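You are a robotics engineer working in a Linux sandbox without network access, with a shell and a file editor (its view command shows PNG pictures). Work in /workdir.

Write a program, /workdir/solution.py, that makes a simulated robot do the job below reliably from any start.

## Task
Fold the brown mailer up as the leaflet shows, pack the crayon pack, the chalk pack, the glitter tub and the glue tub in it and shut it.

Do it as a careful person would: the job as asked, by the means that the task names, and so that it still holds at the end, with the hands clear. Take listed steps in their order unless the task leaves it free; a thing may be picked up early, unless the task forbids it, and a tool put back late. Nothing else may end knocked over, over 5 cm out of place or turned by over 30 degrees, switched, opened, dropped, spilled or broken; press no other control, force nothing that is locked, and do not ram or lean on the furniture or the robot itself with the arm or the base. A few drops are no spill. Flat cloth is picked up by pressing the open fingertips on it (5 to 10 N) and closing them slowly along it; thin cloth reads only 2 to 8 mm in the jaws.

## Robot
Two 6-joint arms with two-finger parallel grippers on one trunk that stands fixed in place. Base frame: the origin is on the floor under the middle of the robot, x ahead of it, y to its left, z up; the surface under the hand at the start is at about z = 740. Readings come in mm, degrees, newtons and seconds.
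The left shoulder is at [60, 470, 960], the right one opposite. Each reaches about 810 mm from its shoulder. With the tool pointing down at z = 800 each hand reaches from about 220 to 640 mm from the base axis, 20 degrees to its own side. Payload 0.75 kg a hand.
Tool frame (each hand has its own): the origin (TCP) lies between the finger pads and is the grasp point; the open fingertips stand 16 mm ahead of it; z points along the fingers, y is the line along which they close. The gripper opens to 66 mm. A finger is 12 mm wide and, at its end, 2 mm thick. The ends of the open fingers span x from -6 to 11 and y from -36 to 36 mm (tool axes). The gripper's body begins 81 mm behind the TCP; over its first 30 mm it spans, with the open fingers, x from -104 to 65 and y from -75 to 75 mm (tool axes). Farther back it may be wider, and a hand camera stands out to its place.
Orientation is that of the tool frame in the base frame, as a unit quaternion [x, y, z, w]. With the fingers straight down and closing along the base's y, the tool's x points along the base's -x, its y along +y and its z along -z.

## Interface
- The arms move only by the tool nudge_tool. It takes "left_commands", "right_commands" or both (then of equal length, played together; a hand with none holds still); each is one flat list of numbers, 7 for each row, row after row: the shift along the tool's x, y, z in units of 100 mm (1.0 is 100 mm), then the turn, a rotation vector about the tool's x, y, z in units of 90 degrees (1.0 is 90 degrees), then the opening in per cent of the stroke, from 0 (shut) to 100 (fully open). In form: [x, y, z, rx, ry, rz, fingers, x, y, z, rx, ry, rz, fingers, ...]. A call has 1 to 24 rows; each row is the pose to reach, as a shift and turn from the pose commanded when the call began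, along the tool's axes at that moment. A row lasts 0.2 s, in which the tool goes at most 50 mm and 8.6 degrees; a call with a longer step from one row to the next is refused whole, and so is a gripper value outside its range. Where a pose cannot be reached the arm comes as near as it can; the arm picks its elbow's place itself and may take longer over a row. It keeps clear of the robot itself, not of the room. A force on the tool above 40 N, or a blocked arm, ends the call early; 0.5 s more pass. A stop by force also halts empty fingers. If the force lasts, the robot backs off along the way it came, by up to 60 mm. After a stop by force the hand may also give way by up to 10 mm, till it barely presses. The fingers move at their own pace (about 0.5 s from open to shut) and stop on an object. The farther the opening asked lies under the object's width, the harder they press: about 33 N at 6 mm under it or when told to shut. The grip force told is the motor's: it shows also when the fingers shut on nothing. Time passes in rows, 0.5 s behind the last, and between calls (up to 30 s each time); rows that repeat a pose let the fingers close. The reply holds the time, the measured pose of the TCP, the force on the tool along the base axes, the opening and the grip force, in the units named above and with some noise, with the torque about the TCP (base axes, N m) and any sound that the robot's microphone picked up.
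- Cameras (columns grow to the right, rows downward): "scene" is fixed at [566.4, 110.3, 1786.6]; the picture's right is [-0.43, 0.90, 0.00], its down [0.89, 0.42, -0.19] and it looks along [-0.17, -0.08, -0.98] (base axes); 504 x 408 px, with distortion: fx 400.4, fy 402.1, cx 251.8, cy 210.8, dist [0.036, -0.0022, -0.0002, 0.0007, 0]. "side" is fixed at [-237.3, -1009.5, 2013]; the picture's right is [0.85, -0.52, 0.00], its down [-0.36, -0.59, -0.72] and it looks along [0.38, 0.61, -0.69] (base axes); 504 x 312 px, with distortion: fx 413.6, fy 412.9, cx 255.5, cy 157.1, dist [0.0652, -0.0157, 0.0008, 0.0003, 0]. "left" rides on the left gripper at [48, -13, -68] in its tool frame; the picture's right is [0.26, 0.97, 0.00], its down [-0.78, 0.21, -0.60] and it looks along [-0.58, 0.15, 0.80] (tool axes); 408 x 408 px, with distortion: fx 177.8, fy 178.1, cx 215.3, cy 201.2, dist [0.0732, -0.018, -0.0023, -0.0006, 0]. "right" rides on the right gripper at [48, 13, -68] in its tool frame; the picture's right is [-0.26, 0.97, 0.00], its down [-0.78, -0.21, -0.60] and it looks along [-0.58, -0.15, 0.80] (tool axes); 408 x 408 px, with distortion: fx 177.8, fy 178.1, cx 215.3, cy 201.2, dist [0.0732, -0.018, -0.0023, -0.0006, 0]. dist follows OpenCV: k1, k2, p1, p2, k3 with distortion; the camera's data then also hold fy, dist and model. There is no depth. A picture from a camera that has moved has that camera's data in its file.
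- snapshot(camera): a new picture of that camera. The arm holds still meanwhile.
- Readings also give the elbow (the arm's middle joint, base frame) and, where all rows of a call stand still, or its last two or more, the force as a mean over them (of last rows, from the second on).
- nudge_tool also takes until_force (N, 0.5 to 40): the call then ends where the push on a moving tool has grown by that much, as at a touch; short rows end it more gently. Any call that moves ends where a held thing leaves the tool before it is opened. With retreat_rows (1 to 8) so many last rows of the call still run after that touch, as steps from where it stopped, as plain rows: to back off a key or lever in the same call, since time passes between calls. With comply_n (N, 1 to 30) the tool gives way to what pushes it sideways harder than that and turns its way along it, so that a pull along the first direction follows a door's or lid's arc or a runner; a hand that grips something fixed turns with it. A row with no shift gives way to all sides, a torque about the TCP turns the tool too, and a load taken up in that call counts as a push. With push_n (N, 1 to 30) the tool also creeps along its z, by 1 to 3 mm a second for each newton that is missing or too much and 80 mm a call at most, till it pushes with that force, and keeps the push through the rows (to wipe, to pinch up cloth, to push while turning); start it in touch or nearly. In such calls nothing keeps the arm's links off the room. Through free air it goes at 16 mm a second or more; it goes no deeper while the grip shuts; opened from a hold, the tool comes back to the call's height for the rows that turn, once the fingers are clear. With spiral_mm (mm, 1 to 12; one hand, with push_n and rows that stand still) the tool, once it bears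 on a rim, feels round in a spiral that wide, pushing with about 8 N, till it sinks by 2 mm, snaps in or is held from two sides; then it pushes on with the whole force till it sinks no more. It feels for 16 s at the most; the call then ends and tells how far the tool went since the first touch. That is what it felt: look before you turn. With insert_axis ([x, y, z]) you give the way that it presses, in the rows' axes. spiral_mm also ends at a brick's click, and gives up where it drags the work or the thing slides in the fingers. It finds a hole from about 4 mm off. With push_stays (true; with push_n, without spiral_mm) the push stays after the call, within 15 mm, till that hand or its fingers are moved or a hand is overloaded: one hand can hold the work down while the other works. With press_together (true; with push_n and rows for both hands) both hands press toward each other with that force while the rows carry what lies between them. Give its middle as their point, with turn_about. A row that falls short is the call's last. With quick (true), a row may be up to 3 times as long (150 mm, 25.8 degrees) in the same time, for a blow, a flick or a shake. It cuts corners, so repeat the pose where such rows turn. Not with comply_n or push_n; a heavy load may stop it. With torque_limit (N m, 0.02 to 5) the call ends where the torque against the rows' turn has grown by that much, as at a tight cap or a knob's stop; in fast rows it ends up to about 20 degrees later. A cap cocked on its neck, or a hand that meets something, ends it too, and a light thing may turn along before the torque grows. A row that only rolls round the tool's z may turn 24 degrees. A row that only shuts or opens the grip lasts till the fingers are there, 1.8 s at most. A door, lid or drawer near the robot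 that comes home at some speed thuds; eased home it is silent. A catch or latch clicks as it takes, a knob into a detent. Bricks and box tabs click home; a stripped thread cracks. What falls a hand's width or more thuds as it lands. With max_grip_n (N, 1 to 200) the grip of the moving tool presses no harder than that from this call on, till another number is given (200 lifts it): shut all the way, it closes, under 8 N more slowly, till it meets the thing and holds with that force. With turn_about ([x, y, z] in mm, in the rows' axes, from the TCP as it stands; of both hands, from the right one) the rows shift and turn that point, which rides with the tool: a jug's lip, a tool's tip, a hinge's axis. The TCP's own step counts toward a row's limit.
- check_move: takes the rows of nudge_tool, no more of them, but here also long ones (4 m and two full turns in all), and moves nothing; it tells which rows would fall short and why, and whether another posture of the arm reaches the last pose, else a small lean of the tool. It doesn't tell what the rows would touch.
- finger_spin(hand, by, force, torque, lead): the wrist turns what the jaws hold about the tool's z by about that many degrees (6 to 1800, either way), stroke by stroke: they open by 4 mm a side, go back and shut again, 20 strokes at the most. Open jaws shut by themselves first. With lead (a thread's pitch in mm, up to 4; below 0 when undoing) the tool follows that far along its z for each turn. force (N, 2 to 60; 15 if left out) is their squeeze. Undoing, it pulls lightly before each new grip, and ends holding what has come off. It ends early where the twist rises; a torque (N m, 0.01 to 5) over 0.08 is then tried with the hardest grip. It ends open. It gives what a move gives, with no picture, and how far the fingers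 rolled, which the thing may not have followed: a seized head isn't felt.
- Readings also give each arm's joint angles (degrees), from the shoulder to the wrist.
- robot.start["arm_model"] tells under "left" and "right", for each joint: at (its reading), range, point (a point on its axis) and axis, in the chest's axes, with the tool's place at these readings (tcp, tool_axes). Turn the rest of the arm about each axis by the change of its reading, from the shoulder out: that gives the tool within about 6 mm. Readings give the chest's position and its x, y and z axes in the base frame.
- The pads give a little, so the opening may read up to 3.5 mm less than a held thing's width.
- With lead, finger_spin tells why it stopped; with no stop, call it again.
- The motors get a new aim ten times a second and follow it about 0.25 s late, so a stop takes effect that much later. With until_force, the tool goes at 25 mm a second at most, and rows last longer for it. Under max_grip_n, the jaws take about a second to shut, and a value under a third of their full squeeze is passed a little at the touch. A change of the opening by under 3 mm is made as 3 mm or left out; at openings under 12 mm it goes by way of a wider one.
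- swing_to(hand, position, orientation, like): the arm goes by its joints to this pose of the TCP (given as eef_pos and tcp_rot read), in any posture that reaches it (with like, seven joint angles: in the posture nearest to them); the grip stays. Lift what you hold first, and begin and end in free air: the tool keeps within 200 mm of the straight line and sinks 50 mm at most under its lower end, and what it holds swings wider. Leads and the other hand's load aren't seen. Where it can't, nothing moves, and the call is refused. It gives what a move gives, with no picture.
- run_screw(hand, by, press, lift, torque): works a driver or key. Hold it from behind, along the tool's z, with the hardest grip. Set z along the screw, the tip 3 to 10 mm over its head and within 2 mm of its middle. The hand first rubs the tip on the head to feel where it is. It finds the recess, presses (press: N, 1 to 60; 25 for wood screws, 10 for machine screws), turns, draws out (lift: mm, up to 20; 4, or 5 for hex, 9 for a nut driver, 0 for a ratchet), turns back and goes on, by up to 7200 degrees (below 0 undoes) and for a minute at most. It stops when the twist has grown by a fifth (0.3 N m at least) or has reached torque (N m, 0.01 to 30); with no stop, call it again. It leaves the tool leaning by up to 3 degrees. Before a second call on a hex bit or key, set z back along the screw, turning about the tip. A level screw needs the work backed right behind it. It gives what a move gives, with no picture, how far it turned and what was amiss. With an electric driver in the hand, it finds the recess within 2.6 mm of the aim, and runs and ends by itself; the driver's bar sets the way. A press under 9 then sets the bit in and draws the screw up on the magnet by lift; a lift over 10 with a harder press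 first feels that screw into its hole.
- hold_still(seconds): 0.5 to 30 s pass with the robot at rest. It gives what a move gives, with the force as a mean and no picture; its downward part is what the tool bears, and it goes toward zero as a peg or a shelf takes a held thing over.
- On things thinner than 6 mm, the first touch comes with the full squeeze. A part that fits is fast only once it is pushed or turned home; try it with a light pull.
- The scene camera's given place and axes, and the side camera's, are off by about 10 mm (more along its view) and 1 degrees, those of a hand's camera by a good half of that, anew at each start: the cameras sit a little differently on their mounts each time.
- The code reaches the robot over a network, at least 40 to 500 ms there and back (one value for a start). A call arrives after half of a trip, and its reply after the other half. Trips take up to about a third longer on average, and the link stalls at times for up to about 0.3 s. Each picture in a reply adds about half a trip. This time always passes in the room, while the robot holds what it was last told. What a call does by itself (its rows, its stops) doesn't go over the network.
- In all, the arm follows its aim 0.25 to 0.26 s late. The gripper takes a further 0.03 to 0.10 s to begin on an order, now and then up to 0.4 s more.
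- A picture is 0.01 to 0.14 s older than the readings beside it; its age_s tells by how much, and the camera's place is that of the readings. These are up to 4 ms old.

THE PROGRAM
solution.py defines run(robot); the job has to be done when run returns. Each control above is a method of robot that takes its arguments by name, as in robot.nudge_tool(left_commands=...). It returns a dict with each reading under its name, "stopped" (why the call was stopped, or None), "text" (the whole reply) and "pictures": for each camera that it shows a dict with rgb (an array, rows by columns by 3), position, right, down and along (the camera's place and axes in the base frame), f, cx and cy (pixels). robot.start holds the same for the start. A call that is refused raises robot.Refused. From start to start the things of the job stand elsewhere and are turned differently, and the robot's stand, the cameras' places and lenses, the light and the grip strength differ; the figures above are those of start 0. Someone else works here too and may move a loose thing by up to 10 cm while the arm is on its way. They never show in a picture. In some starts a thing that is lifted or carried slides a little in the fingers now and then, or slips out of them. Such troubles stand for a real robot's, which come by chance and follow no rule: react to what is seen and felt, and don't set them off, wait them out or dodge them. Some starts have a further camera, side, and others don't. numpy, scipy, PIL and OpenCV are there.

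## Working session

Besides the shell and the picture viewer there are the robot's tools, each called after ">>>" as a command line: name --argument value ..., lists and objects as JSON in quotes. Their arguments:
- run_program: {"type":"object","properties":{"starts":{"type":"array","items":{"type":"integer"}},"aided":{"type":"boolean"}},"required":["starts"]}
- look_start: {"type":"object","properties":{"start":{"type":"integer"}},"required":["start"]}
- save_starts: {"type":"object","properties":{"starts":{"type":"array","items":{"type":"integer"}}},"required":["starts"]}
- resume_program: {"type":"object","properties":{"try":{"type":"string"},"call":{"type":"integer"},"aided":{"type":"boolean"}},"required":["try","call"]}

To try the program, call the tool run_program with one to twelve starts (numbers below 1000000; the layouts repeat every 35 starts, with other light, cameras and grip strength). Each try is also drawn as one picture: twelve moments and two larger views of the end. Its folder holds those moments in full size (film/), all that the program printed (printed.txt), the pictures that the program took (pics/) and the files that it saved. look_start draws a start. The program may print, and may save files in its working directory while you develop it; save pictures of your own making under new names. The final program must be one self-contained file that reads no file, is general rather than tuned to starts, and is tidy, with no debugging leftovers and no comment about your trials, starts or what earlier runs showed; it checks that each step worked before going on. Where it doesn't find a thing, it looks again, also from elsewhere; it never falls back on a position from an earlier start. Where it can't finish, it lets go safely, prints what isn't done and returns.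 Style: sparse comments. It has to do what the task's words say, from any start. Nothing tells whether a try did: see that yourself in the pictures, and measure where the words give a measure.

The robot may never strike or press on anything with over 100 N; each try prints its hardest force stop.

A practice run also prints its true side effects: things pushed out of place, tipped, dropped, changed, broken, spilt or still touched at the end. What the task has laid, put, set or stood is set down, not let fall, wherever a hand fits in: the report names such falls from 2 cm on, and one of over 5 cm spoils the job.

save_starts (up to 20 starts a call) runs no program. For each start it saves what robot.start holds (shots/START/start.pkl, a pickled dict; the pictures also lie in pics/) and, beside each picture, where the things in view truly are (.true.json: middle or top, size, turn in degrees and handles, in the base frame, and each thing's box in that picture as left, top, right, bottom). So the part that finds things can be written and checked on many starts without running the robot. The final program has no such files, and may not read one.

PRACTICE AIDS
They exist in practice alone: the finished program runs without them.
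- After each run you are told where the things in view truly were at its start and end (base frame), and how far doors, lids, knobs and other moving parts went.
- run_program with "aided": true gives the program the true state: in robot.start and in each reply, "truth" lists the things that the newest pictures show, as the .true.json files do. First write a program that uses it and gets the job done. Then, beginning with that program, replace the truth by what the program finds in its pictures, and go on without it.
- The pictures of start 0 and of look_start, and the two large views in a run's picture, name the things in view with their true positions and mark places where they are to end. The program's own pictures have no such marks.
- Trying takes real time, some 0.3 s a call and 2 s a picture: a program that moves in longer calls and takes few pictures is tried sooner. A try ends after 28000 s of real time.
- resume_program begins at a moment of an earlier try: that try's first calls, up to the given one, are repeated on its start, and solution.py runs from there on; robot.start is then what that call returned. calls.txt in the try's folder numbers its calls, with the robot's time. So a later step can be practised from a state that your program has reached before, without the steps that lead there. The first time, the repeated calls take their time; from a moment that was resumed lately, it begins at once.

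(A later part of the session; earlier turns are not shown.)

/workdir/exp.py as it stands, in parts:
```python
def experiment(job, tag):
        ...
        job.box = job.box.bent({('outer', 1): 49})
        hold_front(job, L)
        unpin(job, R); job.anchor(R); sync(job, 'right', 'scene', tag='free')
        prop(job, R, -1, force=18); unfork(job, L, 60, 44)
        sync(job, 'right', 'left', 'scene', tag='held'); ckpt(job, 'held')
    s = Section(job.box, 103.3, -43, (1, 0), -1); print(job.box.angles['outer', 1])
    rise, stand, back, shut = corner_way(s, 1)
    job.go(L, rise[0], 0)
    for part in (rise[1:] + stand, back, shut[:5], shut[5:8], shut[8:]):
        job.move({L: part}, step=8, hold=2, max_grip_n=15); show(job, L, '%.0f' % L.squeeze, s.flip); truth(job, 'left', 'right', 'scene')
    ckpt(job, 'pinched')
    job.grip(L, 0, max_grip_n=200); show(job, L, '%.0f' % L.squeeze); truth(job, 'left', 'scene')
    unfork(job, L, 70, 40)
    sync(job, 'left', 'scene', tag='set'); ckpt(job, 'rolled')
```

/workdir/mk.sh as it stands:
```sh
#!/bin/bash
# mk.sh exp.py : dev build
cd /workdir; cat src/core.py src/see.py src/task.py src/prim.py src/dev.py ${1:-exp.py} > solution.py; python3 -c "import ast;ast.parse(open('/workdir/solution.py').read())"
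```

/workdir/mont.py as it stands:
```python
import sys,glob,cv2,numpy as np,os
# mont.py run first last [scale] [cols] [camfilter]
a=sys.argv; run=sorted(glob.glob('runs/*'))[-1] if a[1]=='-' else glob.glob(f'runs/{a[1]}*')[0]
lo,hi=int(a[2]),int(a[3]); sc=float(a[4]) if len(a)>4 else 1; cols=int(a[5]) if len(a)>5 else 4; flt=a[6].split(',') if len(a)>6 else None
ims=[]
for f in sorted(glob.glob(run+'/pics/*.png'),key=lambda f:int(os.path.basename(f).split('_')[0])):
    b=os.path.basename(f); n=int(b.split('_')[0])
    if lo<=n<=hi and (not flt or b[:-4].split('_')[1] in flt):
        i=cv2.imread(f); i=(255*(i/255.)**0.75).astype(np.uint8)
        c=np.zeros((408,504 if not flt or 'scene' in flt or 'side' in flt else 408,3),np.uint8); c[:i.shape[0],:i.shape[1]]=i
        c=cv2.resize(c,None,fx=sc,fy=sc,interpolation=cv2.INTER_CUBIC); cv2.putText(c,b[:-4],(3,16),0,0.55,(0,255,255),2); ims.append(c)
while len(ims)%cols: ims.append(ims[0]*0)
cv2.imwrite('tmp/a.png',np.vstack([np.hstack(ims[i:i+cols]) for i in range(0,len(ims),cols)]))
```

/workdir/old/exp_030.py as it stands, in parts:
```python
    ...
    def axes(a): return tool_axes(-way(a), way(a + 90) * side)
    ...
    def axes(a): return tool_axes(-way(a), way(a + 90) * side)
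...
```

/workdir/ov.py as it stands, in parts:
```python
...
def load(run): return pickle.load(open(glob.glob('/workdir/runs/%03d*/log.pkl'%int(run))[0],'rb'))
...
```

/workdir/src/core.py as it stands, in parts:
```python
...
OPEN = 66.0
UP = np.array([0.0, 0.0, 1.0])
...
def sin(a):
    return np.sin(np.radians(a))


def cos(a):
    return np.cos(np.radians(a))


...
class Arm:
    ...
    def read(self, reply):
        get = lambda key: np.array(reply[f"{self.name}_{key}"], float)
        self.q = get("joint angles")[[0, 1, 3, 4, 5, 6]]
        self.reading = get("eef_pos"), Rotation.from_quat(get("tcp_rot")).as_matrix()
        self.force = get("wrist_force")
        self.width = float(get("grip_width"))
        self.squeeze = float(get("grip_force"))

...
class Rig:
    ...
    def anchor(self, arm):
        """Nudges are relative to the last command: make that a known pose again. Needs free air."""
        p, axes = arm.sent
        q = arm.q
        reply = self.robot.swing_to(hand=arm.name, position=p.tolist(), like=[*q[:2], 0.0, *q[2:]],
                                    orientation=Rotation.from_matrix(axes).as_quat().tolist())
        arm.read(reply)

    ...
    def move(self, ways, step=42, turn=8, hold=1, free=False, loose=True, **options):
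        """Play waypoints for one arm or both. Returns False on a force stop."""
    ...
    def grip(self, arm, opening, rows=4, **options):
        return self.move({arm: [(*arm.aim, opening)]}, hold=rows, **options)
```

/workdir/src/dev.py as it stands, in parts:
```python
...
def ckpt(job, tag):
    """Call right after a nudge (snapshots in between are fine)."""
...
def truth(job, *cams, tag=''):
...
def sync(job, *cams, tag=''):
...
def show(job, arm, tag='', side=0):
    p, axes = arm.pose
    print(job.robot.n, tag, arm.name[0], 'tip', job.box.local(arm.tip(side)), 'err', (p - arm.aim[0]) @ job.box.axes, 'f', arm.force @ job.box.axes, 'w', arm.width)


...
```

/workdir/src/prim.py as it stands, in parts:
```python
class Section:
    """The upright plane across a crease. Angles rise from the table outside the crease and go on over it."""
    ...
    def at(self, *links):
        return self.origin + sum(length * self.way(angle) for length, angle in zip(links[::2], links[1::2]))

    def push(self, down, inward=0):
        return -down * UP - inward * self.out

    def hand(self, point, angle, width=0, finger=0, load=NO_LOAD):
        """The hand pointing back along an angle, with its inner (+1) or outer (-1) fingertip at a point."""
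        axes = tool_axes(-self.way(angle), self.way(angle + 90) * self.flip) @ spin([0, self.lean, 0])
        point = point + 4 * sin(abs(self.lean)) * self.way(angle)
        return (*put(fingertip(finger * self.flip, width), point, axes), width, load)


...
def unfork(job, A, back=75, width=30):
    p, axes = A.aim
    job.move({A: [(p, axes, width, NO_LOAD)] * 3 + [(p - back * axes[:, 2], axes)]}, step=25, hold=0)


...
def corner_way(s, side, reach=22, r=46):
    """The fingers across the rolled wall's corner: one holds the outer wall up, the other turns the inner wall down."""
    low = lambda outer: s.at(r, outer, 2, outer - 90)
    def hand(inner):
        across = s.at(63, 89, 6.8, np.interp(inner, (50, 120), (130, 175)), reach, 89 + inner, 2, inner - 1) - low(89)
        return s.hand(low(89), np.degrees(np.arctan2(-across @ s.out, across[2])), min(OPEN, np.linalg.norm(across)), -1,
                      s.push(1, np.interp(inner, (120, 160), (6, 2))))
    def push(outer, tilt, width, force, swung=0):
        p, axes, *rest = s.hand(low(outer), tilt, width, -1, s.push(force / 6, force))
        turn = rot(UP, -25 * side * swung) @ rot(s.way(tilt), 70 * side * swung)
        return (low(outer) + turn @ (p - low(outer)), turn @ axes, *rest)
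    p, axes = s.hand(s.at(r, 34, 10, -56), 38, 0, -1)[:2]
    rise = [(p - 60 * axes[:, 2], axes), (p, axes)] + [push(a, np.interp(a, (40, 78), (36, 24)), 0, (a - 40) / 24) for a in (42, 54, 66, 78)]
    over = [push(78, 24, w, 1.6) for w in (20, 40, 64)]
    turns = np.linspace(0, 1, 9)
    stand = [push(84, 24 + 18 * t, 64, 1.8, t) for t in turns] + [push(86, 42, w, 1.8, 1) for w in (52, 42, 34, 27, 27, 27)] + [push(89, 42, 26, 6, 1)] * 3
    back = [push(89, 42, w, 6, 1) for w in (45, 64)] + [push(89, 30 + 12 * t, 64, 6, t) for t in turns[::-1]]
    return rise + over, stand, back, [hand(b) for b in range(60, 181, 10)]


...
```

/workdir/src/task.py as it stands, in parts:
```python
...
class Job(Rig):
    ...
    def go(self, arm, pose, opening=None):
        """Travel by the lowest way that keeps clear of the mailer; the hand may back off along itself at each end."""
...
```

>>> resume_program --try "062_start27" --call 241 --aided true

```text
start 27: the program ran to its end; ended at 556 s after 52 calls; force stops 0; side effects: kit box left back ear is still touched; kit box left side is still touched; picture: runs/063_start27/film.png
truly, at the start (base frame, mm): brown mailer middle [369.0, 146.0, 741.0], turned -89.0 degrees; crayon pack middle [561.0, -310.0, 753.0], turned -171.0 degrees; brown mailer inside top [373.0, 146.0, 743.0], turned -89.0 degrees; chalk pack middle [481.0, -317.0, 753.0], turned -176.0 degrees; glitter tub middle [551.0, -210.0, 756.0], turned -174.0 degrees; glue tub middle [472.0, -218.0, 756.0], turned -174.0 degrees; brown mailer right outer wall middle [371.0, 11.0, 741.0], turned to 0.0 degrees (shut 90.0, open 0.0); brown mailer right wall top middle [372.0, -23.0, 741.0], turned to 0.0 degrees (shut 90.0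, open 0.0); brown mailer right front ear middle [280.0, 17.0, 741.0], turned to -0.0 degrees (shut 90.0, open 0.0); brown mailer right inner wall middle [373.0, -58.0, 741.0], turned to 0.0 degrees (shut 90.0, open 0.0); brown mailer right back ear middle [463.0, 21.0, 741.0], turned to 0.0 degrees (shut 90.0, open 0.0); brown mailer front wall middle [276.0, 145.0, 741.0], turned to 0.0 degrees (shut 90.0, open 0.0); brown mailer back wall middle [462.0, 148.0, 741.0], turned to -0.0 degrees (shut 90.0, open 0.0); brown mailer right lid wing middle [556.0, 34.0, 741.0], turned to 0.0 degrees (shut 90.0, open 0.0); brown mailer lid middle [553.0, 150.0, 741.0], turned to -0.0 degrees (shut 90.0, open 0.0); brown mailer left outer wall middle [366.0, 281.0, 741.0], turned to 0.0 degrees (shut 90.0, open 0.0)
truly, at the end (base frame, mm): brown mailer middle [379.0, 214.0, 742.0], turned 85.0 degrees; crayon pack middle [561.0, -310.0, 753.0], turned -171.0 degrees; brown mailer inside top [375.0, 215.0, 743.0], turned 85.0 degrees; chalk pack middle [481.0, -317.0, 753.0], turned -176.0 degrees; glitter tub middle [551.0, -210.0, 756.0], turned -174.0 degrees; glue tub middle [472.0, -218.0, 756.0], turned -174.0 degrees; brown mailer left back ear middle [308.0, 92.0, 772.0], turned to 4.5 degrees (shut 90.0, open 0.0); brown mailer left outer wall middle [369.0, 80.0, 741.0], turned to -0.0 degrees (shut 90.0, open 0.0); brown mailer left wall top middle [366.0, 45.0, 742.0], turned to 1.0 degrees (shut 90.0, open 0.0); brown mailer left inner wall middle [363.0, 12.0, 751.0], turned to 16.4 degrees (shut 90.0, open 0.0); brown mailer right inner wall middle [389.0, 335.0, 820.0], turned to 26.7 degrees (shut 90.0, open 0.0); brown mailer left front ear middle [436.0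, 82.0, 771.0], turned to -1.0 degrees (shut 90.0, open 0.0); brown mailer right front ear middle [427.0, 316.0, 776.0], turned to 79.3 degrees (shut 90.0, open 0.0); brown mailer left lid wing middle [307.0, 104.0, 865.0], turned to 0.3 degrees (shut 90.0, open 0.0); brown mailer front wall middle [446.0, 209.0, 772.0], turned to 80.6 degrees (shut 90.0, open 0.0); brown mailer right wall top middle [390.0, 357.0, 793.0], turned to 54.4 degrees (shut 90.0, open 0.0)
truly, parts that move: brown mailer right outer wall turns from 90 (shut) to 0 (open) degrees: 0 at the start, 0 to 91 on the way, 88.8 at the end; brown mailer right wall top turns from 90 (shut) to 0 (open) degrees: 0 at the start, 0 to 97.6 on the way, 54.4 at the end; brown mailer right front ear turns from 90 (shut) to 0 (open) degrees: -0 at the start, -0 to 132.3 on the way, 79.3 at the end; brown mailer right inner wall turns from 90 (shut) to 0 (open) degrees: 0 at the start, 0 to 51.9 on the way, 26.7 at the end; brown mailer right back ear turns from 90 (shut) to 0 (open) degrees: 0 at the start, 0 to 96.9 on the way, 89.4 at the end; brown mailer front wall turns from 90 (shut) to 0 (open) degrees: 0 at the start, 0 to 92.2 on the way, 80.6 at the end; brown mailer back wall turns from 90 (shut) to 0 (open) degrees: -0 at the start, -0 to 81.6 on the way, 81.6 at the end; brown mailer right lid wing turns from 90 (shut) to 0 (open) degrees: 0 at the start, 0 to 0.6 on the way, 0.6 at the end
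resumed raised gap 0.4
250 free row=30 rwt=42 rfe=88 riw=13 rbe=67 fw=92 bw=65 liw=16 lwt=1 lfe=-1 | [380.0, 214.0, 741.0] 84.0 0
261 held rfe=69 fw=81 bw=82 l=7 liw=16 lwt=1 lfe=-1 lbe=12 | [381.0, 213.0, 742.0] 84.0 0
CKPT held call 262 t 518
30.4
266 0 l tip [ 86.9 -76.2  77.3] err [ -3.3 -12.5  22.5] f [  4.9 -10.   17.8] w 26.5
269  row=82 rwt=88 rfe=116 riw=6 liw=16 lwt=1 lfe=-1 lbe=9 | [386.0, 211.0, 741.0] 83.0 0
270 0 l tip [ 64.  -45.8 120. ] err [-11.   -3.   17.1] f [ 3.8 -1.  13.8] w 62.5
273  row=91 rwt=91 rfe=132 riw=2 liw=16 lwt=1 lfe=-1 lbe=6 | [382.0, 212.0, 741.0] 84.0 0
274 0 l tip [ 63.4 -46.2  83.1] err [-11.9  -2.9  17.1] f [ 4.5  8.4 16.1] w 35.8
277  row=91 rwt=92 rfe=107 riw=4 rbe=97 liw=16 lwt=1 lfe=-1 lbe=6 | [382.0, 212.0, 741.0] 84.0 0
278 0 l tip [ 66.3 -46.7  69.7] err [-12.9  -3.3  16.7] f [ 4.1 10.9 17.4] w 26.8
281  row=91 rwt=91 rfe=104 riw=8 fw=87 liw=16 lwt=1 lfe=-1 lbe=6 | [382.0, 212.0, 741.0] 84.0 0
282 2 l tip [ 81.5 -47.2  59.3] err [-13.2  -3.6  16.4] f [ 3.1 11.7 26. ] w 12.4
285  row=90 rwt=88 rfe=102 riw=22 fw=87 liw=16 lwt=1 lfe=-1 lbe=6 | [382.0, 212.0, 741.0] 84.0 0
CKPT pinched call 286 t 550
287 23 l tip [ 87.7 -45.   49.5] err [-12.9  -1.8   4.3] f [-0.8  3.4  9.1] w 0.0
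289  row=89 rwt=98 rfe=89 riw=52 rbe=89 fw=86 liw=16 lwt=1 lbe=6 | [382.0, 212.0, 741.0] 84.0 0
292 set rwt=54 rfe=79 riw=27 fw=81 liw=16 lwt=1 lfe=-1 lbe=4 | [379.0, 214.0, 742.0] 85.0 0
CKPT rolled call 293 t 556
```

```bash
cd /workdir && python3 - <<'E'
s=open('src/prim.py').read()
s=s.replace("""    p, axes = s.hand(s.at(r, 34, 10, -56), 38, 0, -1)[:2]
    rise = [(p - 60 * axes[:, 2], axes), (p, axes)] + [push(a, np.interp(a, (40, 78), (36, 24)), 0, (a - 40) / 24) for a in (42, 54, 66, 78)]
""","""    rise = [s.hand(s.at(out, 0, w, 90), 42, 0, -1) for out, w in ((110, 40), (78, 9), (50, 9))]
    rise += [push(a, np.interp(a, (40, 78), (42, 24)), 0, max(0, a - 40) / 24) for a in (30, 42, 54, 66, 78)]
""")
open('src/prim.py','w').write(s)
s=open('exp.py').read()
s=s.replace("for part in (rise[1:] + stand, back,","for part in (rise[1:], stand, back,")
open('exp.py','w').write(s)
E
./mk.sh
```

```text
(no output)
```

>>> resume_program --try "063_start27" --call 262 --aided true

```text
start 27: the program ran to its end; ended at 560 s after 36 calls; force stops 0; side effects: kit box left back ear is still touched; kit box left side is still touched; picture: runs/064_start27/film.png
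truly, at the start (base frame, mm): brown mailer middle [369.0, 146.0, 741.0], turned -89.0 degrees; crayon pack middle [561.0, -310.0, 753.0], turned -171.0 degrees; brown mailer inside top [373.0, 146.0, 743.0], turned -89.0 degrees; chalk pack middle [481.0, -317.0, 753.0], turned -176.0 degrees; glitter tub middle [551.0, -210.0, 756.0], turned -174.0 degrees; glue tub middle [472.0, -218.0, 756.0], turned -174.0 degrees; brown mailer right outer wall middle [371.0, 11.0, 741.0], turned to 0.0 degrees (shut 90.0, open 0.0); brown mailer right wall top middle [372.0, -23.0, 741.0], turned to 0.0 degrees (shut 90.0, open 0.0); brown mailer right front ear middle [280.0, 17.0, 741.0], turned to -0.0 degrees (shut 90.0, open 0.0); brown mailer right inner wall middle [373.0, -58.0, 741.0], turned to 0.0 degrees (shut 90.0, open 0.0); brown mailer right back ear middle [463.0, 21.0, 741.0], turned to 0.0 degrees (shut 90.0, open 0.0); brown mailer front wall middle [276.0, 145.0, 741.0], turned to 0.0 degrees (shut 90.0, open 0.0); brown mailer back wall middle [462.0, 148.0, 741.0], turned to -0.0 degrees (shut 90.0, open 0.0); brown mailer right lid wing middle [556.0, 34.0, 741.0], turned to 0.0 degrees (shut 90.0, open 0.0); brown mailer lid middle [553.0, 150.0, 741.0], turned to -0.0 degrees (shut 90.0, open 0.0); brown mailer left outer wall middle [366.0, 281.0, 741.0], turned to 0.0 degrees (shut 90.0, open 0.0)
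truly, at the end (base frame, mm): brown mailer middle [386.0, 212.0, 741.0], turned 83.0 degrees; crayon pack middle [561.0, -310.0, 753.0], turned -171.0 degrees; brown mailer inside top [382.0, 213.0, 743.0], turned 83.0 degrees; chalk pack middle [481.0, -317.0, 753.0], turned -176.0 degrees; glitter tub middle [551.0, -210.0, 756.0], turned -174.0 degrees; glue tub middle [472.0, -218.0, 756.0], turned -174.0 degrees; brown mailer left back ear middle [309.0, 94.0, 772.0], turned to 6.6 degrees (shut 90.0, open 0.0); brown mailer left outer wall middle [368.0, 78.0, 741.0], turned to -0.0 degrees (shut 90.0, open 0.0); brown mailer left wall top middle [364.0, 44.0, 742.0], turned to 1.0 degrees (shut 90.0, open 0.0); brown mailer left inner wall middle [360.0, 11.0, 751.0], turned to 16.4 degrees (shut 90.0, open 0.0); brown mailer right inner wall middle [401.0, 329.0, 815.0], turned to 40.8 degrees (shut 90.0, open 0.0); brown mailer left front ear middle [436.0, 77.0, 771.0], turned to -0.9 degrees (shut 90.0, open 0.0); brown mailer right front ear middle [439.0, 311.0, 776.0], turned to 79.0 degrees (shut 90.0, open 0.0); brown mailer left lid wing middle [306.0, 106.0, 865.0], turned to 0.3 degrees (shut 90.0, open 0.0); brown mailer right wall top middle [404.0, 354.0, 793.0], turned to 52.1 degrees (shut 90.0, open 0.0); brown mailer right lid wing middle [335.0, 335.0, 865.0], turned to 0.6 degrees (shut 90.0, open 0.0)
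truly, parts that move: brown mailer right outer wall turns from 90 (shut) to 0 (open) degrees: 0 at the start, 0 to 90.6 on the way, 90.6 at the end; brown mailer right wall top turns from 90 (shut) to 0 (open) degrees: 0 at the start, 0 to 90.9 on the way, 52.1 at the end; brown mailer right front ear turns from 90 (shut) to 0 (open) degrees: -0 at the start, -0 to 92.7 on the way, 79 at the end; brown mailer right inner wall turns from 90 (shut) to 0 (open) degrees: 0 at the start, 0 to 73.6 on the way, 40.8 at the end; brown mailer right back ear turns from 90 (shut) to 0 (open) degrees: 0 at the start, 0 to 92.7 on the way, 92.7 at the end; brown mailer front wall turns from 90 (shut) to 0 (open) degrees: 0 at the start, 0 to 92.2 on the way, 80.7 at the end; brown mailer back wall turns from 90 (shut) to 0 (open) degrees: -0 at the start, -0 to 81.6 on the way, 81.6 at the end; brown mailer right lid wing turns from 90 (shut) to 0 (open) degrees: 0 at the start, 0 to 0.6 on the way, 0.6 at the end
resumed held gap 0.5
30.4
267 1 l tip [ 89.4 -44.1 104. ] err [ 0.7 -1.1 -0.6] f [  3.2 -10.2  -9.9] w 64.1
270  row=73 rwt=43 rfe=83 riw=18 rbe=86 low=2 liw=16 lwt=1 lfe=-1 lbe=11 | [381.0, 213.0, 745.0] 84.0 2
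271 7 l tip [ 89.1 -63.   54. ] err [-0.7  0.5 -0.5] f [ 6.7 -4.  -4.8] w 28.1
274  row=90 rwt=42 rfe=90 riw=18 rbe=90 low=1 liw=16 lwt=1 lfe=-1 lbe=10 | [381.0, 213.0, 744.0] 84.0 1
275 1 l tip [ 69.4 -40.4 103.8] err [-4.4  2.3  0.6] f [  5.1 -10.1  -7.7] w 65.0
278  row=90 rwt=42 rfe=90 riw=18 rbe=90 low=2 liw=16 lwt=1 lfe=-1 lbe=10 | [385.0, 212.0, 746.0] 83.0 2
279 5 l tip [ 71.5 -41.2  67.5] err [-4.3  1.7  2.2] f [ 6.  -1.1  0. ] w 35.3
282  row=90 rwt=72 rfe=90 riw=34 rbe=90 low=2 liw=16 lwt=1 lfe=-1 lbe=9 | [385.0, 212.0, 746.0] 83.0 2
283 4 l tip [ 75.2 -41.5  54.8] err [-3.7  1.6  1.8] f [ 4.5 -0.1 -0.2] w 27.7
286  row=90 rwt=88 rfe=90 riw=41 rbe=90 low=2 liw=16 lwt=1 lfe=-1 lbe=8 | [385.0, 212.0, 745.0] 83.0 2
287 17 l tip [ 88.8 -41.6  43.4] err [-2.4  1.2  1.9] f [5.1 8.4 6.6] w 20.3
290  row=90 rwt=91 rfe=90 riw=71 rbe=90 liw=16 lwt=1 lfe=-1 lbe=6 | [386.0, 212.0, 741.0] 83.0 0
CKPT pinched call 291 t 554
292 31 l tip [ 98.2 -42.   47.2] err [-2.4  1.   2. ] f [6.3 7.3 8.2] w 20.0
294  row=91 rwt=89 rfe=93 riw=74 rbe=93 liw=16 lwt=1 lfe=-1 lbe=6 | [386.0, 212.0, 741.0] 83.0 0
297 set rwt=52 rfe=79 riw=41 rlw=1 liw=16 lwt=1 lfe=-1 lbe=7 | [386.0, 212.0, 741.0] 83.0 0
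CKPT rolled call 298 t 559
```

```bash
cd /workdir; ls runs/064_start27/pics | grep png | tail -12; python3 mont.py 064 332 340 1.5 2 left,right
```

```text
330_right.png
331_scene.png
333_left.png
334_right.png
335_scene.png
337_left.png
338_right.png
339_scene.png
342_left.png
343_scene.png
345_left.png
346_scene.png
```

View /workdir/tmp/a.png

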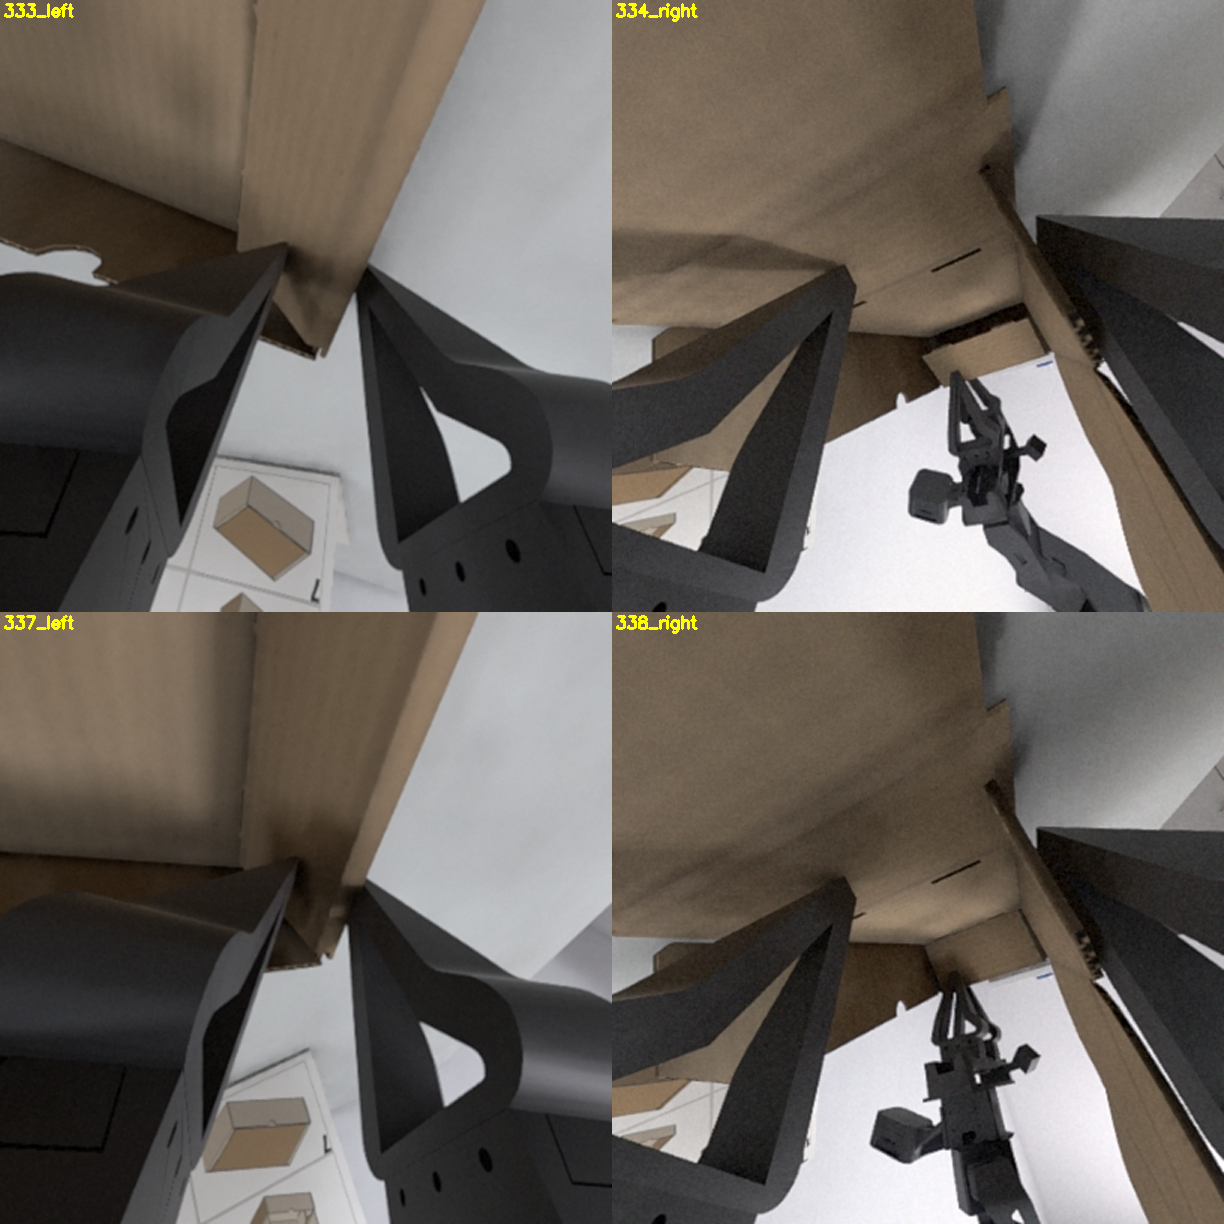

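```bash
cd /workdir && cp exp.py old/exp_064.py && cat > exp.py <<'E'
def experiment(job, tag):
    L, R = job.arms
    sync(job, 'scene')
    sec = lambda v: Section(job.box, 103.3, v, (1, 0), -1)
    job.off = (0, 0, 0)
    show(job, L, 'now', 0)
    p, axes = L.aim
    for dz, dv, w in ((10, 5, 24), (20, 12, 26), (30, 18, 26)):
        job.move({L: [(p - dz * UP + dv * job.box.v, axes, w)]}, step=4, hold=1, max_grip_n=200); show(job, L, '%.0f' % L.squeeze); truth(job, 'left', 'right')
    for f in (10, 20, 200):
        job.grip(L, 0, rows=6, max_grip_n=f); show(job, L, '%.0f' % L.squeeze); truth(job, 'left', 'right')
    unfork(job, L, 90, 40)
    sync(job, 'left', 'right', 'scene', tag='set'); ckpt(job, 'rolled')
E
./mk.sh
```

```text
(no output)
```

>>> resume_program --try "064_start27" --call 291 --aided true

```text
start 27: the program ran to its end; ended at 572 s after 24 calls; force stops 0; side effects: kit box left back ear is still touched; kit box left side is still touched; picture: runs/065_start27/film.png
truly, at the start (base frame, mm): brown mailer middle [369.0, 146.0, 741.0], turned -89.0 degrees; crayon pack middle [561.0, -310.0, 753.0], turned -171.0 degrees; brown mailer inside top [373.0, 146.0, 743.0], turned -89.0 degrees; chalk pack middle [481.0, -317.0, 753.0], turned -176.0 degrees; glitter tub middle [551.0, -210.0, 756.0], turned -174.0 degrees; glue tub middle [472.0, -218.0, 756.0], turned -174.0 degrees; brown mailer right outer wall middle [371.0, 11.0, 741.0], turned to 0.0 degrees (shut 90.0, open 0.0); brown mailer right wall top middle [372.0, -23.0, 741.0], turned to 0.0 degrees (shut 90.0, open 0.0); brown mailer right front ear middle [280.0, 17.0, 741.0], turned to -0.0 degrees (shut 90.0, open 0.0); brown mailer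 right inner wall middle [373.0, -58.0, 741.0], turned to 0.0 degrees (shut 90.0, open 0.0); brown mailer right back ear middle [463.0, 21.0, 741.0], turned to 0.0 degrees (shut 90.0, open 0.0); brown mailer front wall middle [276.0, 145.0, 741.0], turned to 0.0 degrees (shut 90.0, open 0.0); brown mailer back wall middle [462.0, 148.0, 741.0], turned to -0.0 degrees (shut 90.0, open 0.0); brown mailer right lid wing middle [556.0, 34.0, 741.0], turned to 0.0 degrees (shut 90.0, open 0.0); brown mailer lid middle [553.0, 150.0, 741.0], turned to -0.0 degrees (shut 90.0, open 0.0); brown mailer left outer wall middle [366.0, 281.0, 741.0], turned to 0.0 degrees (shut 90.0, open 0.0)
truly, at the end (base frame, mm): brown mailer middle [386.0, 212.0, 741.0], turned 83.0 degrees; crayon pack middle [561.0, -310.0, 753.0], turned -171.0 degrees; brown mailer inside top [382.0, 213.0, 743.0], turned 83.0 degrees; chalk pack middle [481.0, -317.0, 753.0], turned -176.0 degrees; glitter tub middle [551.0, -210.0, 756.0], turned -174.0 degrees; glue tub middle [472.0, -218.0, 756.0], turned -174.0 degrees; brown mailer left back ear middle [309.0, 94.0, 772.0], turned to 6.6 degrees (shut 90.0, open 0.0); brown mailer left outer wall middle [368.0, 78.0, 741.0], turned to -0.0 degrees (shut 90.0, open 0.0); brown mailer left wall top middle [364.0, 44.0, 742.0], turned to 1.0 degrees (shut 90.0, open 0.0); brown mailer left inner wall middle [360.0, 11.0, 751.0], turned to 16.4 degrees (shut 90.0, open 0.0); brown mailer right inner wall middle [400.0, 324.0, 806.0], turned to 60.7 degrees (shut 90.0, open 0.0); brown mailer right front ear middle [439.0, 311.0, 776.0], turned to 79.1 degrees (shut 90.0, open 0.0); brown mailer left front ear middle [436.0, 77.0, 771.0], turned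 to -0.9 degrees (shut 90.0, open 0.0); brown mailer right lid wing middle [334.0, 335.0, 865.0], turned to 0.6 degrees (shut 90.0, open 0.0); brown mailer right wall top middle [404.0, 354.0, 793.0], turned to 52.0 degrees (shut 90.0, open 0.0); brown mailer lid middle [319.0, 221.0, 864.0], turned to 5.8 degrees (shut 90.0, open 0.0)
truly, parts that move: brown mailer right outer wall turns from 90 (shut) to 0 (open) degrees: 0 at the start, 0 to 90.5 on the way, 90.4 at the end; brown mailer right wall top turns from 90 (shut) to 0 (open) degrees: 0 at the start, 0 to 91.3 on the way, 52 at the end; brown mailer right front ear turns from 90 (shut) to 0 (open) degrees: -0 at the start, -0 to 92.1 on the way, 79.1 at the end; brown mailer right inner wall turns from 90 (shut) to 0 (open) degrees: 0 at the start, 0 to 109.4 on the way, 60.7 at the end; brown mailer right back ear turns from 90 (shut) to 0 (open) degrees: 0 at the start, 0 to 92.1 on the way, 82.6 at the end; brown mailer front wall turns from 90 (shut) to 0 (open) degrees: 0 at the start, 0 to 80.7 on the way, 80.7 at the end; brown mailer back wall turns from 90 (shut) to 0 (open) degrees: -0 at the start, -0 to 81.6 on the way, 81.6 at the end; brown mailer right lid wing turns from 90 (shut) to 0 (open) degrees: 0 at the start, 0 to 0.6 on the way, 0.6 at the end
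resumed pinched gap 1.1
292  row=90 rwt=91 rfe=90 riw=71 rbe=90 liw=16 lwt=1 lfe=-1 lbe=6 | [386.0, 212.0, 741.0] 83.0 0
292 now l tip [ 99.2 -35.2  46.9] err [-2.5  1.   1.7] f [5.7 7.8 8.1] w 20.3
293 6 l tip [ 98.8 -35.   42. ] err [-3.  -3.6  6.8] f [-0.9 -6.6 15.1] w 23.6
295  row=90 rwt=91 rfe=90 riw=71 rbe=90 liw=16 lwt=1 lfe=-1 lbe=6 | [386.0, 212.0, 741.0] 83.0 0
296 9 l tip [ 98.3 -32.3  36.5] err [-3.5 -7.7 11.4] f [-2.4 -8.6 19.7] w 27.2
298  row=90 rwt=91 rfe=90 riw=70 rbe=90 liw=16 lwt=1 lfe=-1 lbe=6 | [386.0, 212.0, 741.0] 83.0 0
299 16 l tip [ 98.1 -32.2  33.4] err [ -3.5 -13.3  18.3] f [ 0.9 -5.1 28.6] w 28.6
301  row=90 rwt=91 rfe=90 riw=71 rbe=90 liw=16 lwt=1 lfe=-1 lbe=6 | [386.0, 212.0, 741.0] 83.0 0
302 11 l tip [ 98.3 -31.9  32.9] err [ -3.3 -13.1  17.8] f [ 0.8 -5.8 26.7] w 29.2
304  row=90 rwt=91 rfe=90 riw=71 rbe=90 liw=16 lwt=1 lfe=-1 lbe=6 | [386.0, 212.0, 741.0] 83.0 0
305 17 l tip [ 98.5 -31.9  32.7] err [ -3.1 -13.1  17.6] f [ 0.8 -6.  28. ] w 28.3
307  row=90 rwt=88 rfe=92 riw=75 rbe=92 liw=16 lwt=1 lfe=-1 lbe=6 | [386.0, 212.0, 741.0] 83.0 0
308 30 l tip [104.3 -31.8  32.8] err [  2.6 -13.   17.7] f [ 5.5 -0.5 28.7] w 16.7
310  row=90 rwt=71 rfe=90 riw=109 rbe=90 liw=16 lwt=1 lfe=-1 lbe=6 | [386.0, 212.0, 741.0] 83.0 0
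314 set rwt=52 rfe=79 riw=61 rlw=1 l=6 liw=16 lwt=1 lfe=-1 lbe=7 | [386.0, 212.0, 741.0] 83.0 0
CKPT rolled call 315 t 572
```

```bash
cd /workdir; cat > t.py <<'E'
import pickle,glob,numpy as np
from scipy.optimize import least_squares
rows=[]
for f in sorted(glob.glob('runs/0[4-6]*/log.pkl')):
    try: L=pickle.load(open(f,'rb'))
    except Exception as e: continue
    T={};last=None
    for e in L:
        if last is None or e['n']-last>1: T={}
        last=e['n']; T.update(e['truth'])
        for side,s in (('right',1),('left',-1)):
            k=['brown mailer %s %s'%(side,n) for n in ('outer wall','wall top','inner wall')]
            if all(x in T for x in k) and 'brown mailer' in T and T['brown mailer']['tilt']<1:
                b=T['brown mailer']; y=np.radians(b['yaw']); u=np.array([np.cos(y),np.sin(y),0])*s
                rows.append([T[x]['now'] for x in k]+[v for x in k for v in ((np.array(T[x]['centre'])-b['centre'])@u,T[x]['centre'][2]-740)])
print(T[k[2]] if k[2] in T else T); print({n:v for n,v in T.items() if 'right inner' in n})
R=np.unique(np.array(rows),axis=0); print(len(R),(R[:,0]>60).sum(),(R[:,1]>60).sum())
def model(p,a):
    u1,w,l1,l2,m1,m2,m3=p; a=np.radians(np.cumsum(a,1)); d=np.stack([np.cos(a),np.sin(a)],-1); n=np.stack([-np.sin(a),np.cos(a)],-1)
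    P1=np.array([u1,w]); P2=P1+l1*d[:,0]; P3=P2+l2*d[:,1]
    return np.hstack([P+m*d[:,i]+(1.5-w)*n[:,i] for i,(P,m) in enumerate(((P1,m1),(P2,m2),(P3,m3)))])
r=least_squares(lambda p:(model(p,R[:,:3])-R[:,3:]).ravel(),[103,1.5,63,7,31,3,30],loss='soft_l1',f_scale=.5)
print(r.x.round(2),np.sqrt(np.diag(np.linalg.inv(r.jac.T@r.jac))).round(2)*.4,np.abs(r.fun).mean())
E
python3 t.py; python3 -c "
import json
d=json.load(open('/workdir/shots/27/pics/000_scene.true.json')) if 0 else None
import glob
f=glob.glob('/workdir/shots/27/pics/*scene*.true.json')[0]
d=json.load(open(f))
for t in (d if isinstance(d,list) else d.get('things',d)): print(t)
" | cut -c1-260 | grep -i "right\|'brown mailer'\|inside\|front wall\|lid'\|tuck\|back wall"
```

```text
{'name': 'brown mailer left inner wall', 'centre': [360.0, 11.0, 751.0], 'handles': [[357.0, -11.0, 758.0]], 'moves': 'turns', 'axis': [-0.99, 0.13, 0.0], 'pivot': [364.0, 41.0, 742.0], 'now': 16.4, 'shut_open': [90.0, 0.0]}
{'brown mailer right inner wall': {'name': 'brown mailer right inner wall', 'centre': [400.0, 324.0, 806.0], 'handles': [[397.0, 302.0, 812.0]], 'moves': 'turns', 'axis': [0.99, -0.13, 0.0], 'pivot': [404.0, 353.0, 797.0], 'now': 60.7, 'shut_open': [90.0, 0.0]}}
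258 99 47
[103.31   1.48  63.11   6.77  31.66   3.53  31.04] [0.024 0.024 0.052 0.056 0.036 0.048 0.044] 0.3372662725337682
{'name': 'brown mailer', 'centre': [369.0, 146.0, 741.0], 'size': [206.0, 123.0, 3.0], 'yaw': -89.0, 'tilt': 0, 'foot_top_z': [740.0, 743.0], 'box': [190, 232, 258, 326]}
{'name': 'brown mailer inside', 'top': [373.0, 146.0, 743.0], 'size': [162.0, 96.0], 'yaw': -89.0}
{'name': 'brown mailer right outer wall', 'centre': [371.0, 11.0, 741.0], 'moves': 'turns', 'axis': [-1.0, -0.02, 0.0], 'pivot': [371.0, 43.0, 741.0], 'now': 0.0, 'shut_open': [90.0, 0.0], 'box': [230, 211, 249, 238]}
{'name': 'brown mailer right wall top', 'centre': [372.0, -23.0, 741.0], 'moves': 'turns', 'axis': [-1.0, -0.02, 0.0], 'pivot': [372.0, -20.0, 741.0], 'now': 0.0, 'shut_open': [90.0, 0.0], 'box': [243, 210, 254, 216]}
{'name': 'brown mailer right front ear', 'centre': [280.0, 17.0, 741.0], 'handles': [[284.0, -5.0, 741.0]], 'moves': 'turns', 'axis': [-1.0, -0.02, 0.0], 'pivot': [277.0, 45.0, 741.0], 'now': -0.0, 'shut_open': [90.0, 0.0], 'box': [281, 239, 295, 261]}
{'name': 'brown mailer right inner wall', 'centre': [373.0, -58.0, 741.0], 'handles': [[373.0, -81.0, 741.0]], 'moves': 'turns', 'axis': [-1.0, -0.02, 0.0], 'pivot': [372.0, -27.0, 741.0], 'now': 0.0, 'shut_open': [90.0, 0.0], 'box': [244, 191, 293, 218]}
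{'name': 'brown mailer right back ear', 'centre': [463.0, 21.0, 741.0], 'handles': [[459.0, -1.0, 741.0]], 'moves': 'turns', 'axis': [-1.0, -0.02, 0.0], 'pivot': [464.0, 48.0, 741.0], 'now': 0.0, 'shut_open': [90.0, 0.0], 'box': [210, 221, 231, 232]}
{'name': 'brown mailer front wall', 'centre': [276.0, 145.0, 741.0], 'moves': 'turns', 'axis': [-0.02, 1.0, 0.0], 'pivot': [307.0, 145.0, 741.0], 'now': 0.0, 'shut_open': [90.0, 0.0], 'box': [231, 279, 260, 337]}
{'name': 'brown mailer back wall', 'centre': [462.0, 148.0, 741.0], 'moves': 'turns', 'axis': [0.02, -1.0, 0.0], 'pivot': [430.0, 148.0, 741.0], 'now': -0.0, 'shut_open': [90.0, 0.0], 'box': [169, 221, 229, 300]}
{'name': 'brown mailer right lid wing', 'centre': [556.0, 34.0, 741.0], 'handles': [[570.0, 12.0, 741.0]], 'moves': 'turns', 'axis': [-1.0, -0.02, 0.0], 'pivot': [553.0, 58.0, 741.0], 'now': 0.0, 'shut_open': [90.0, 0.0], 'box': [172, 189, 208, 223]}
{'name': 'brown mailer lid', 'centre': [553.0, 150.0, 741.0], 'moves': 'turns', 'axis': [0.02, -1.0, 0.0], 'pivot': [493.0, 149.0, 741.0], 'now': -0.0, 'shut_open': [90.0, 0.0], 'box': [132, 202, 208, 286]}
```

```bash
cd /workdir; python3 - <<'E'
s=open('src/prim.py').read()
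a=s.index("    def hand(inner):\n        across"); b=s.index("    def push(outer, tilt, width")
s=s[:a]+'''    def hand(inner):
        deeper = np.interp(inner, (115, 145), (0, 1))
        outside = s.at(r - 28 * deeper, 89, 2, -1)
        across = s.at(63, 89, 6.8, np.interp(inner, (50, 120), (130, 175)), reach + 26 * deeper, 89 + inner, 2, inner - 1) - outside
        return s.hand(outside + 16 * deeper * side * np.cross(UP, s.out), np.degrees(np.arctan2(-across @ s.out, across[2])),
                      min(OPEN, np.linalg.norm(across)), -1, s.push(1, np.interp(inner, (120, 160), (6, 2))))
'''+s[b:]
s=s.replace("[hand(b) for b in range(60, 181, 10)]","[hand(b) for b in (*range(60, 111, 10), *range(115, 151, 5))]")
open('src/prim.py','w').write(s)
E
cat > exp.py <<'E'
def experiment(job, tag):
    L, R = job.arms
    job.anchor(L)
    cams = 'left', 'right', 'scene'
    s = Section(job.box, 103.3, -43, (1, 0), -1)
    rise, stand, back, shut = corner_way(s, 1)
    job.go(L, rise[0], 0)
    job.move({L: rise[1:] + stand + back + shut[:7]}, step=8, hold=2, max_grip_n=15); show(job, L); truth(job, *cams)
    job.move({L: shut[7:]}, step=6, hold=2); show(job, L); truth(job, *cams)
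    ckpt(job, 'astride')
    end = s.hand(s.at(18, 90, 2, 0) + 16 * job.box.v, 90, 10, -1)
    for f, w in ((8, 24), (8, 18), (8, 14), (15, 0), (200, 0)):
        p, axes = s.hand(s.at(18, 90, 2, 0) + 16 * job.box.v, 90, max(w, 10), -1)[:2]
        job.move({L: [(p, axes, w, s.push(0, 1))]}, step=3, hold=4, max_grip_n=f); show(job, L, '%.0f' % L.squeeze); truth(job, 'left', 'right')
    ckpt(job, 'pinched')
    for w in (14, 18, 24):
        job.grip(L, w, max_grip_n=8); show(job, L, '%.0f' % L.squeeze); truth(job, 'left', 'right')
E
./mk.sh
```

```text
(no output)
```

>>> resume_program --try "063_start27" --call 262 --aided true

```text
start 27: the program ran to its end; ended at 567 s after 39 calls; force stops 0; side effects: kit box left back ear is still touched; kit box right inner is still touched; kit box left side is still touched; picture: runs/066_start27/film.png
truly, at the start (base frame, mm): brown mailer middle [369.0, 146.0, 741.0], turned -89.0 degrees; crayon pack middle [561.0, -310.0, 753.0], turned -171.0 degrees; brown mailer inside top [373.0, 146.0, 743.0], turned -89.0 degrees; chalk pack middle [481.0, -317.0, 753.0], turned -176.0 degrees; glitter tub middle [551.0, -210.0, 756.0], turned -174.0 degrees; glue tub middle [472.0, -218.0, 756.0], turned -174.0 degrees; brown mailer right outer wall middle [371.0, 11.0, 741.0], turned to 0.0 degrees (shut 90.0, open 0.0); brown mailer right wall top middle [372.0, -23.0, 741.0], turned to 0.0 degrees (shut 90.0, open 0.0); brown mailer right front ear middle [280.0, 17.0, 741.0], turned to -0.0 degrees (shut 90.0, open 0.0); brown mailer right inner wall middle [373.0, -58.0, 741.0], turned to 0.0 degrees (shut 90.0, open 0.0); brown mailer right back ear middle [463.0, 21.0, 741.0],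 turned to 0.0 degrees (shut 90.0, open 0.0); brown mailer front wall middle [276.0, 145.0, 741.0], turned to 0.0 degrees (shut 90.0, open 0.0); brown mailer back wall middle [462.0, 148.0, 741.0], turned to -0.0 degrees (shut 90.0, open 0.0); brown mailer right lid wing middle [556.0, 34.0, 741.0], turned to 0.0 degrees (shut 90.0, open 0.0); brown mailer lid middle [553.0, 150.0, 741.0], turned to -0.0 degrees (shut 90.0, open 0.0); brown mailer left outer wall middle [366.0, 281.0, 741.0], turned to 0.0 degrees (shut 90.0, open 0.0)
truly, at the end (base frame, mm): brown mailer middle [384.0, 210.0, 741.0], turned 84.0 degrees; crayon pack middle [561.0, -310.0, 753.0], turned -171.0 degrees; brown mailer inside top [380.0, 211.0, 743.0], turned 84.0 degrees; chalk pack middle [481.0, -317.0, 753.0], turned -176.0 degrees; glitter tub middle [551.0, -210.0, 756.0], turned -174.0 degrees; glue tub middle [472.0, -218.0, 756.0], turned -174.0 degrees; brown mailer right front ear middle [431.0, 306.0, 774.0], turned to 89.3 degrees (shut 90.0, open 0.0); brown mailer left back ear middle [308.0, 90.0, 772.0], turned to 5.0 degrees (shut 90.0, open 0.0); brown mailer right inner wall middle [393.0, 297.0, 776.0], turned to 76.7 degrees (shut 90.0, open 0.0); brown mailer right outer wall middle [395.0, 314.0, 773.0], turned to 88.7 degrees (shut 90.0, open 0.0); brown mailer right wall top middle [394.0, 311.0, 805.0], turned to 84.7 degrees (shut 90.0, open 0.0); brown mailer left outer wall middle [369.0, 76.0, 741.0], turned to -0.0 degrees (shut 90.0, open 0.0); brown mailer left wall top middle [365.0, 41.0, 742.0], turned to 1.0 degrees (shut 90.0, open 0.0); brown mailer right back ear middle [358.0, 314.0, 774.0], turned to 89.4 degrees (shut 90.0, open 0.0);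 brown mailer left inner wall middle [362.0, 9.0, 751.0], turned to 16.4 degrees (shut 90.0, open 0.0); brown mailer left front ear middle [434.0, 76.0, 771.0], turned to -1.0 degrees (shut 90.0, open 0.0)
truly, parts that move: brown mailer right outer wall turns from 90 (shut) to 0 (open) degrees: 0 at the start, 0 to 90.4 on the way, 88.7 at the end; brown mailer right wall top turns from 90 (shut) to 0 (open) degrees: 0 at the start, 0 to 91.6 on the way, 84.7 at the end; brown mailer right front ear turns from 90 (shut) to 0 (open) degrees: -0 at the start, -0 to 90 on the way, 89.3 at the end; brown mailer right inner wall turns from 90 (shut) to 0 (open) degrees: 0 at the start, 0 to 82.8 on the way, 76.7 at the end; brown mailer right back ear turns from 90 (shut) to 0 (open) degrees: 0 at the start, 0 to 90 on the way, 89.4 at the end; brown mailer front wall turns from 90 (shut) to 0 (open) degrees: 0 at the start, 0 to 84.5 on the way, 84.5 at the end; brown mailer back wall turns from 90 (shut) to 0 (open) degrees: -0 at the start, -0 to 81.6 on the way, 81.6 at the end; brown mailer right lid wing turns from 90 (shut) to 0 (open) degrees: 0 at the start, 0 to 0 on the way, 0 at the end
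resumed held gap 0.5
STOP 268 stopped in row 23 (left hand): the held thing left the tool; the commanded pose is now the measured one
268  l tip [ 88.  -41.1  54.4] err [-3.4  1.9  1.5] f [-0.3 -0.2  0.5] w 31.1
271  row=90 rwt=80 rfe=90 riw=40 rbe=90 low=2 liw=16 lwt=1 lfe=-1 lbe=7 | [386.0, 213.0, 745.0] 83.0 2
272  l tip [ 84.8 -34.7  30.7] err [-3.4 -7.3  8.6] f [4.9 6.3 6.8] w 34.4
275  row=90 rwt=89 rfe=90 riw=52 rbe=90 fw=84 liw=16 lwt=1 lbe=6 | [385.0, 210.0, 741.0] 83.0 0
CKPT astride call 276 t 548
277 3 l tip [ 90.1 -32.4  26.9] err [-3.1 -5.1  7.4] f [4.  6.7 3. ] w 22.9
279  row=90 rwt=91 rfe=90 riw=69 rbe=90 liw=16 lwt=1 lfe=-1 lbe=6 | [384.0, 209.0, 741.0] 83.0 0
280 6 l tip [ 92.  -32.5  26.6] err [-4.2 -5.2  7.1] f [ -3.6 -10.1   1.8] w 20.2
282  row=89 rwt=92 rfe=89 riw=72 rbe=89 liw=16 lwt=1 lfe=-1 lbe=6 | [384.0, 209.0, 741.0] 83.0 0
283 6 l tip [ 92.2 -31.9  26.6] err [-5.9 -4.6  7.2] f [ -4.8 -10.8  -2.5] w 20.2
285  row=89 rwt=91 rfe=89 riw=72 rbe=89 liw=16 lwt=1 lfe=-1 lbe=6 | [384.0, 209.0, 741.0] 83.0 0
286 15 l tip [ 93.3 -30.2  26.9] err [-6.8 -2.9  7.5] f [ -4.8 -10.5  -4.3] w 19.3
288  row=89 rwt=90 rfe=89 riw=74 rbe=89 liw=16 lwt=1 lfe=-1 lbe=6 | [383.0, 210.0, 742.0] 84.0 0
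289 32 l tip [ 93.4 -30.2  27.3] err [-6.7 -2.9  7.9] f [-2.6 -7.4 -2.7] w 18.0
291  row=89 rwt=87 rfe=89 riw=79 rbe=89 liw=16 lwt=1 lfe=-1 lbe=6 | [383.0, 210.0, 742.0] 84.0 0
CKPT pinched call 292 t 559
293 8 l tip [ 93.7 -30.2  27.5] err [-6.4 -3.   8.1] f [-1.  -2.3  0.2] w 17.8
295  row=89 rwt=84 rfe=89 riw=83 rbe=89 liw=16 lwt=1 lfe=-1 lbe=5 | [383.0, 210.0, 742.0] 84.0 0
296 4 l tip [ 93.6 -30.2  27.5] err [-6.5 -2.9  8.1] f [-1.9 -2.6  1.9] w 18.5
298  row=89 rwt=86 rfe=89 riw=80 rbe=89 liw=16 lwt=1 lfe=-1 lbe=5 | [383.0, 210.0, 741.0] 84.0 0
299 1 l tip [ 93.  -30.   27.5] err [-7.  -2.8  8.1] f [-0.7 -0.5  1.7] w 23.8
301  row=89 rwt=85 rfe=89 riw=77 rbe=89 liw=16 lwt=1 lfe=-1 lbe=5 | [383.0, 210.0, 741.0] 84.0 0
```

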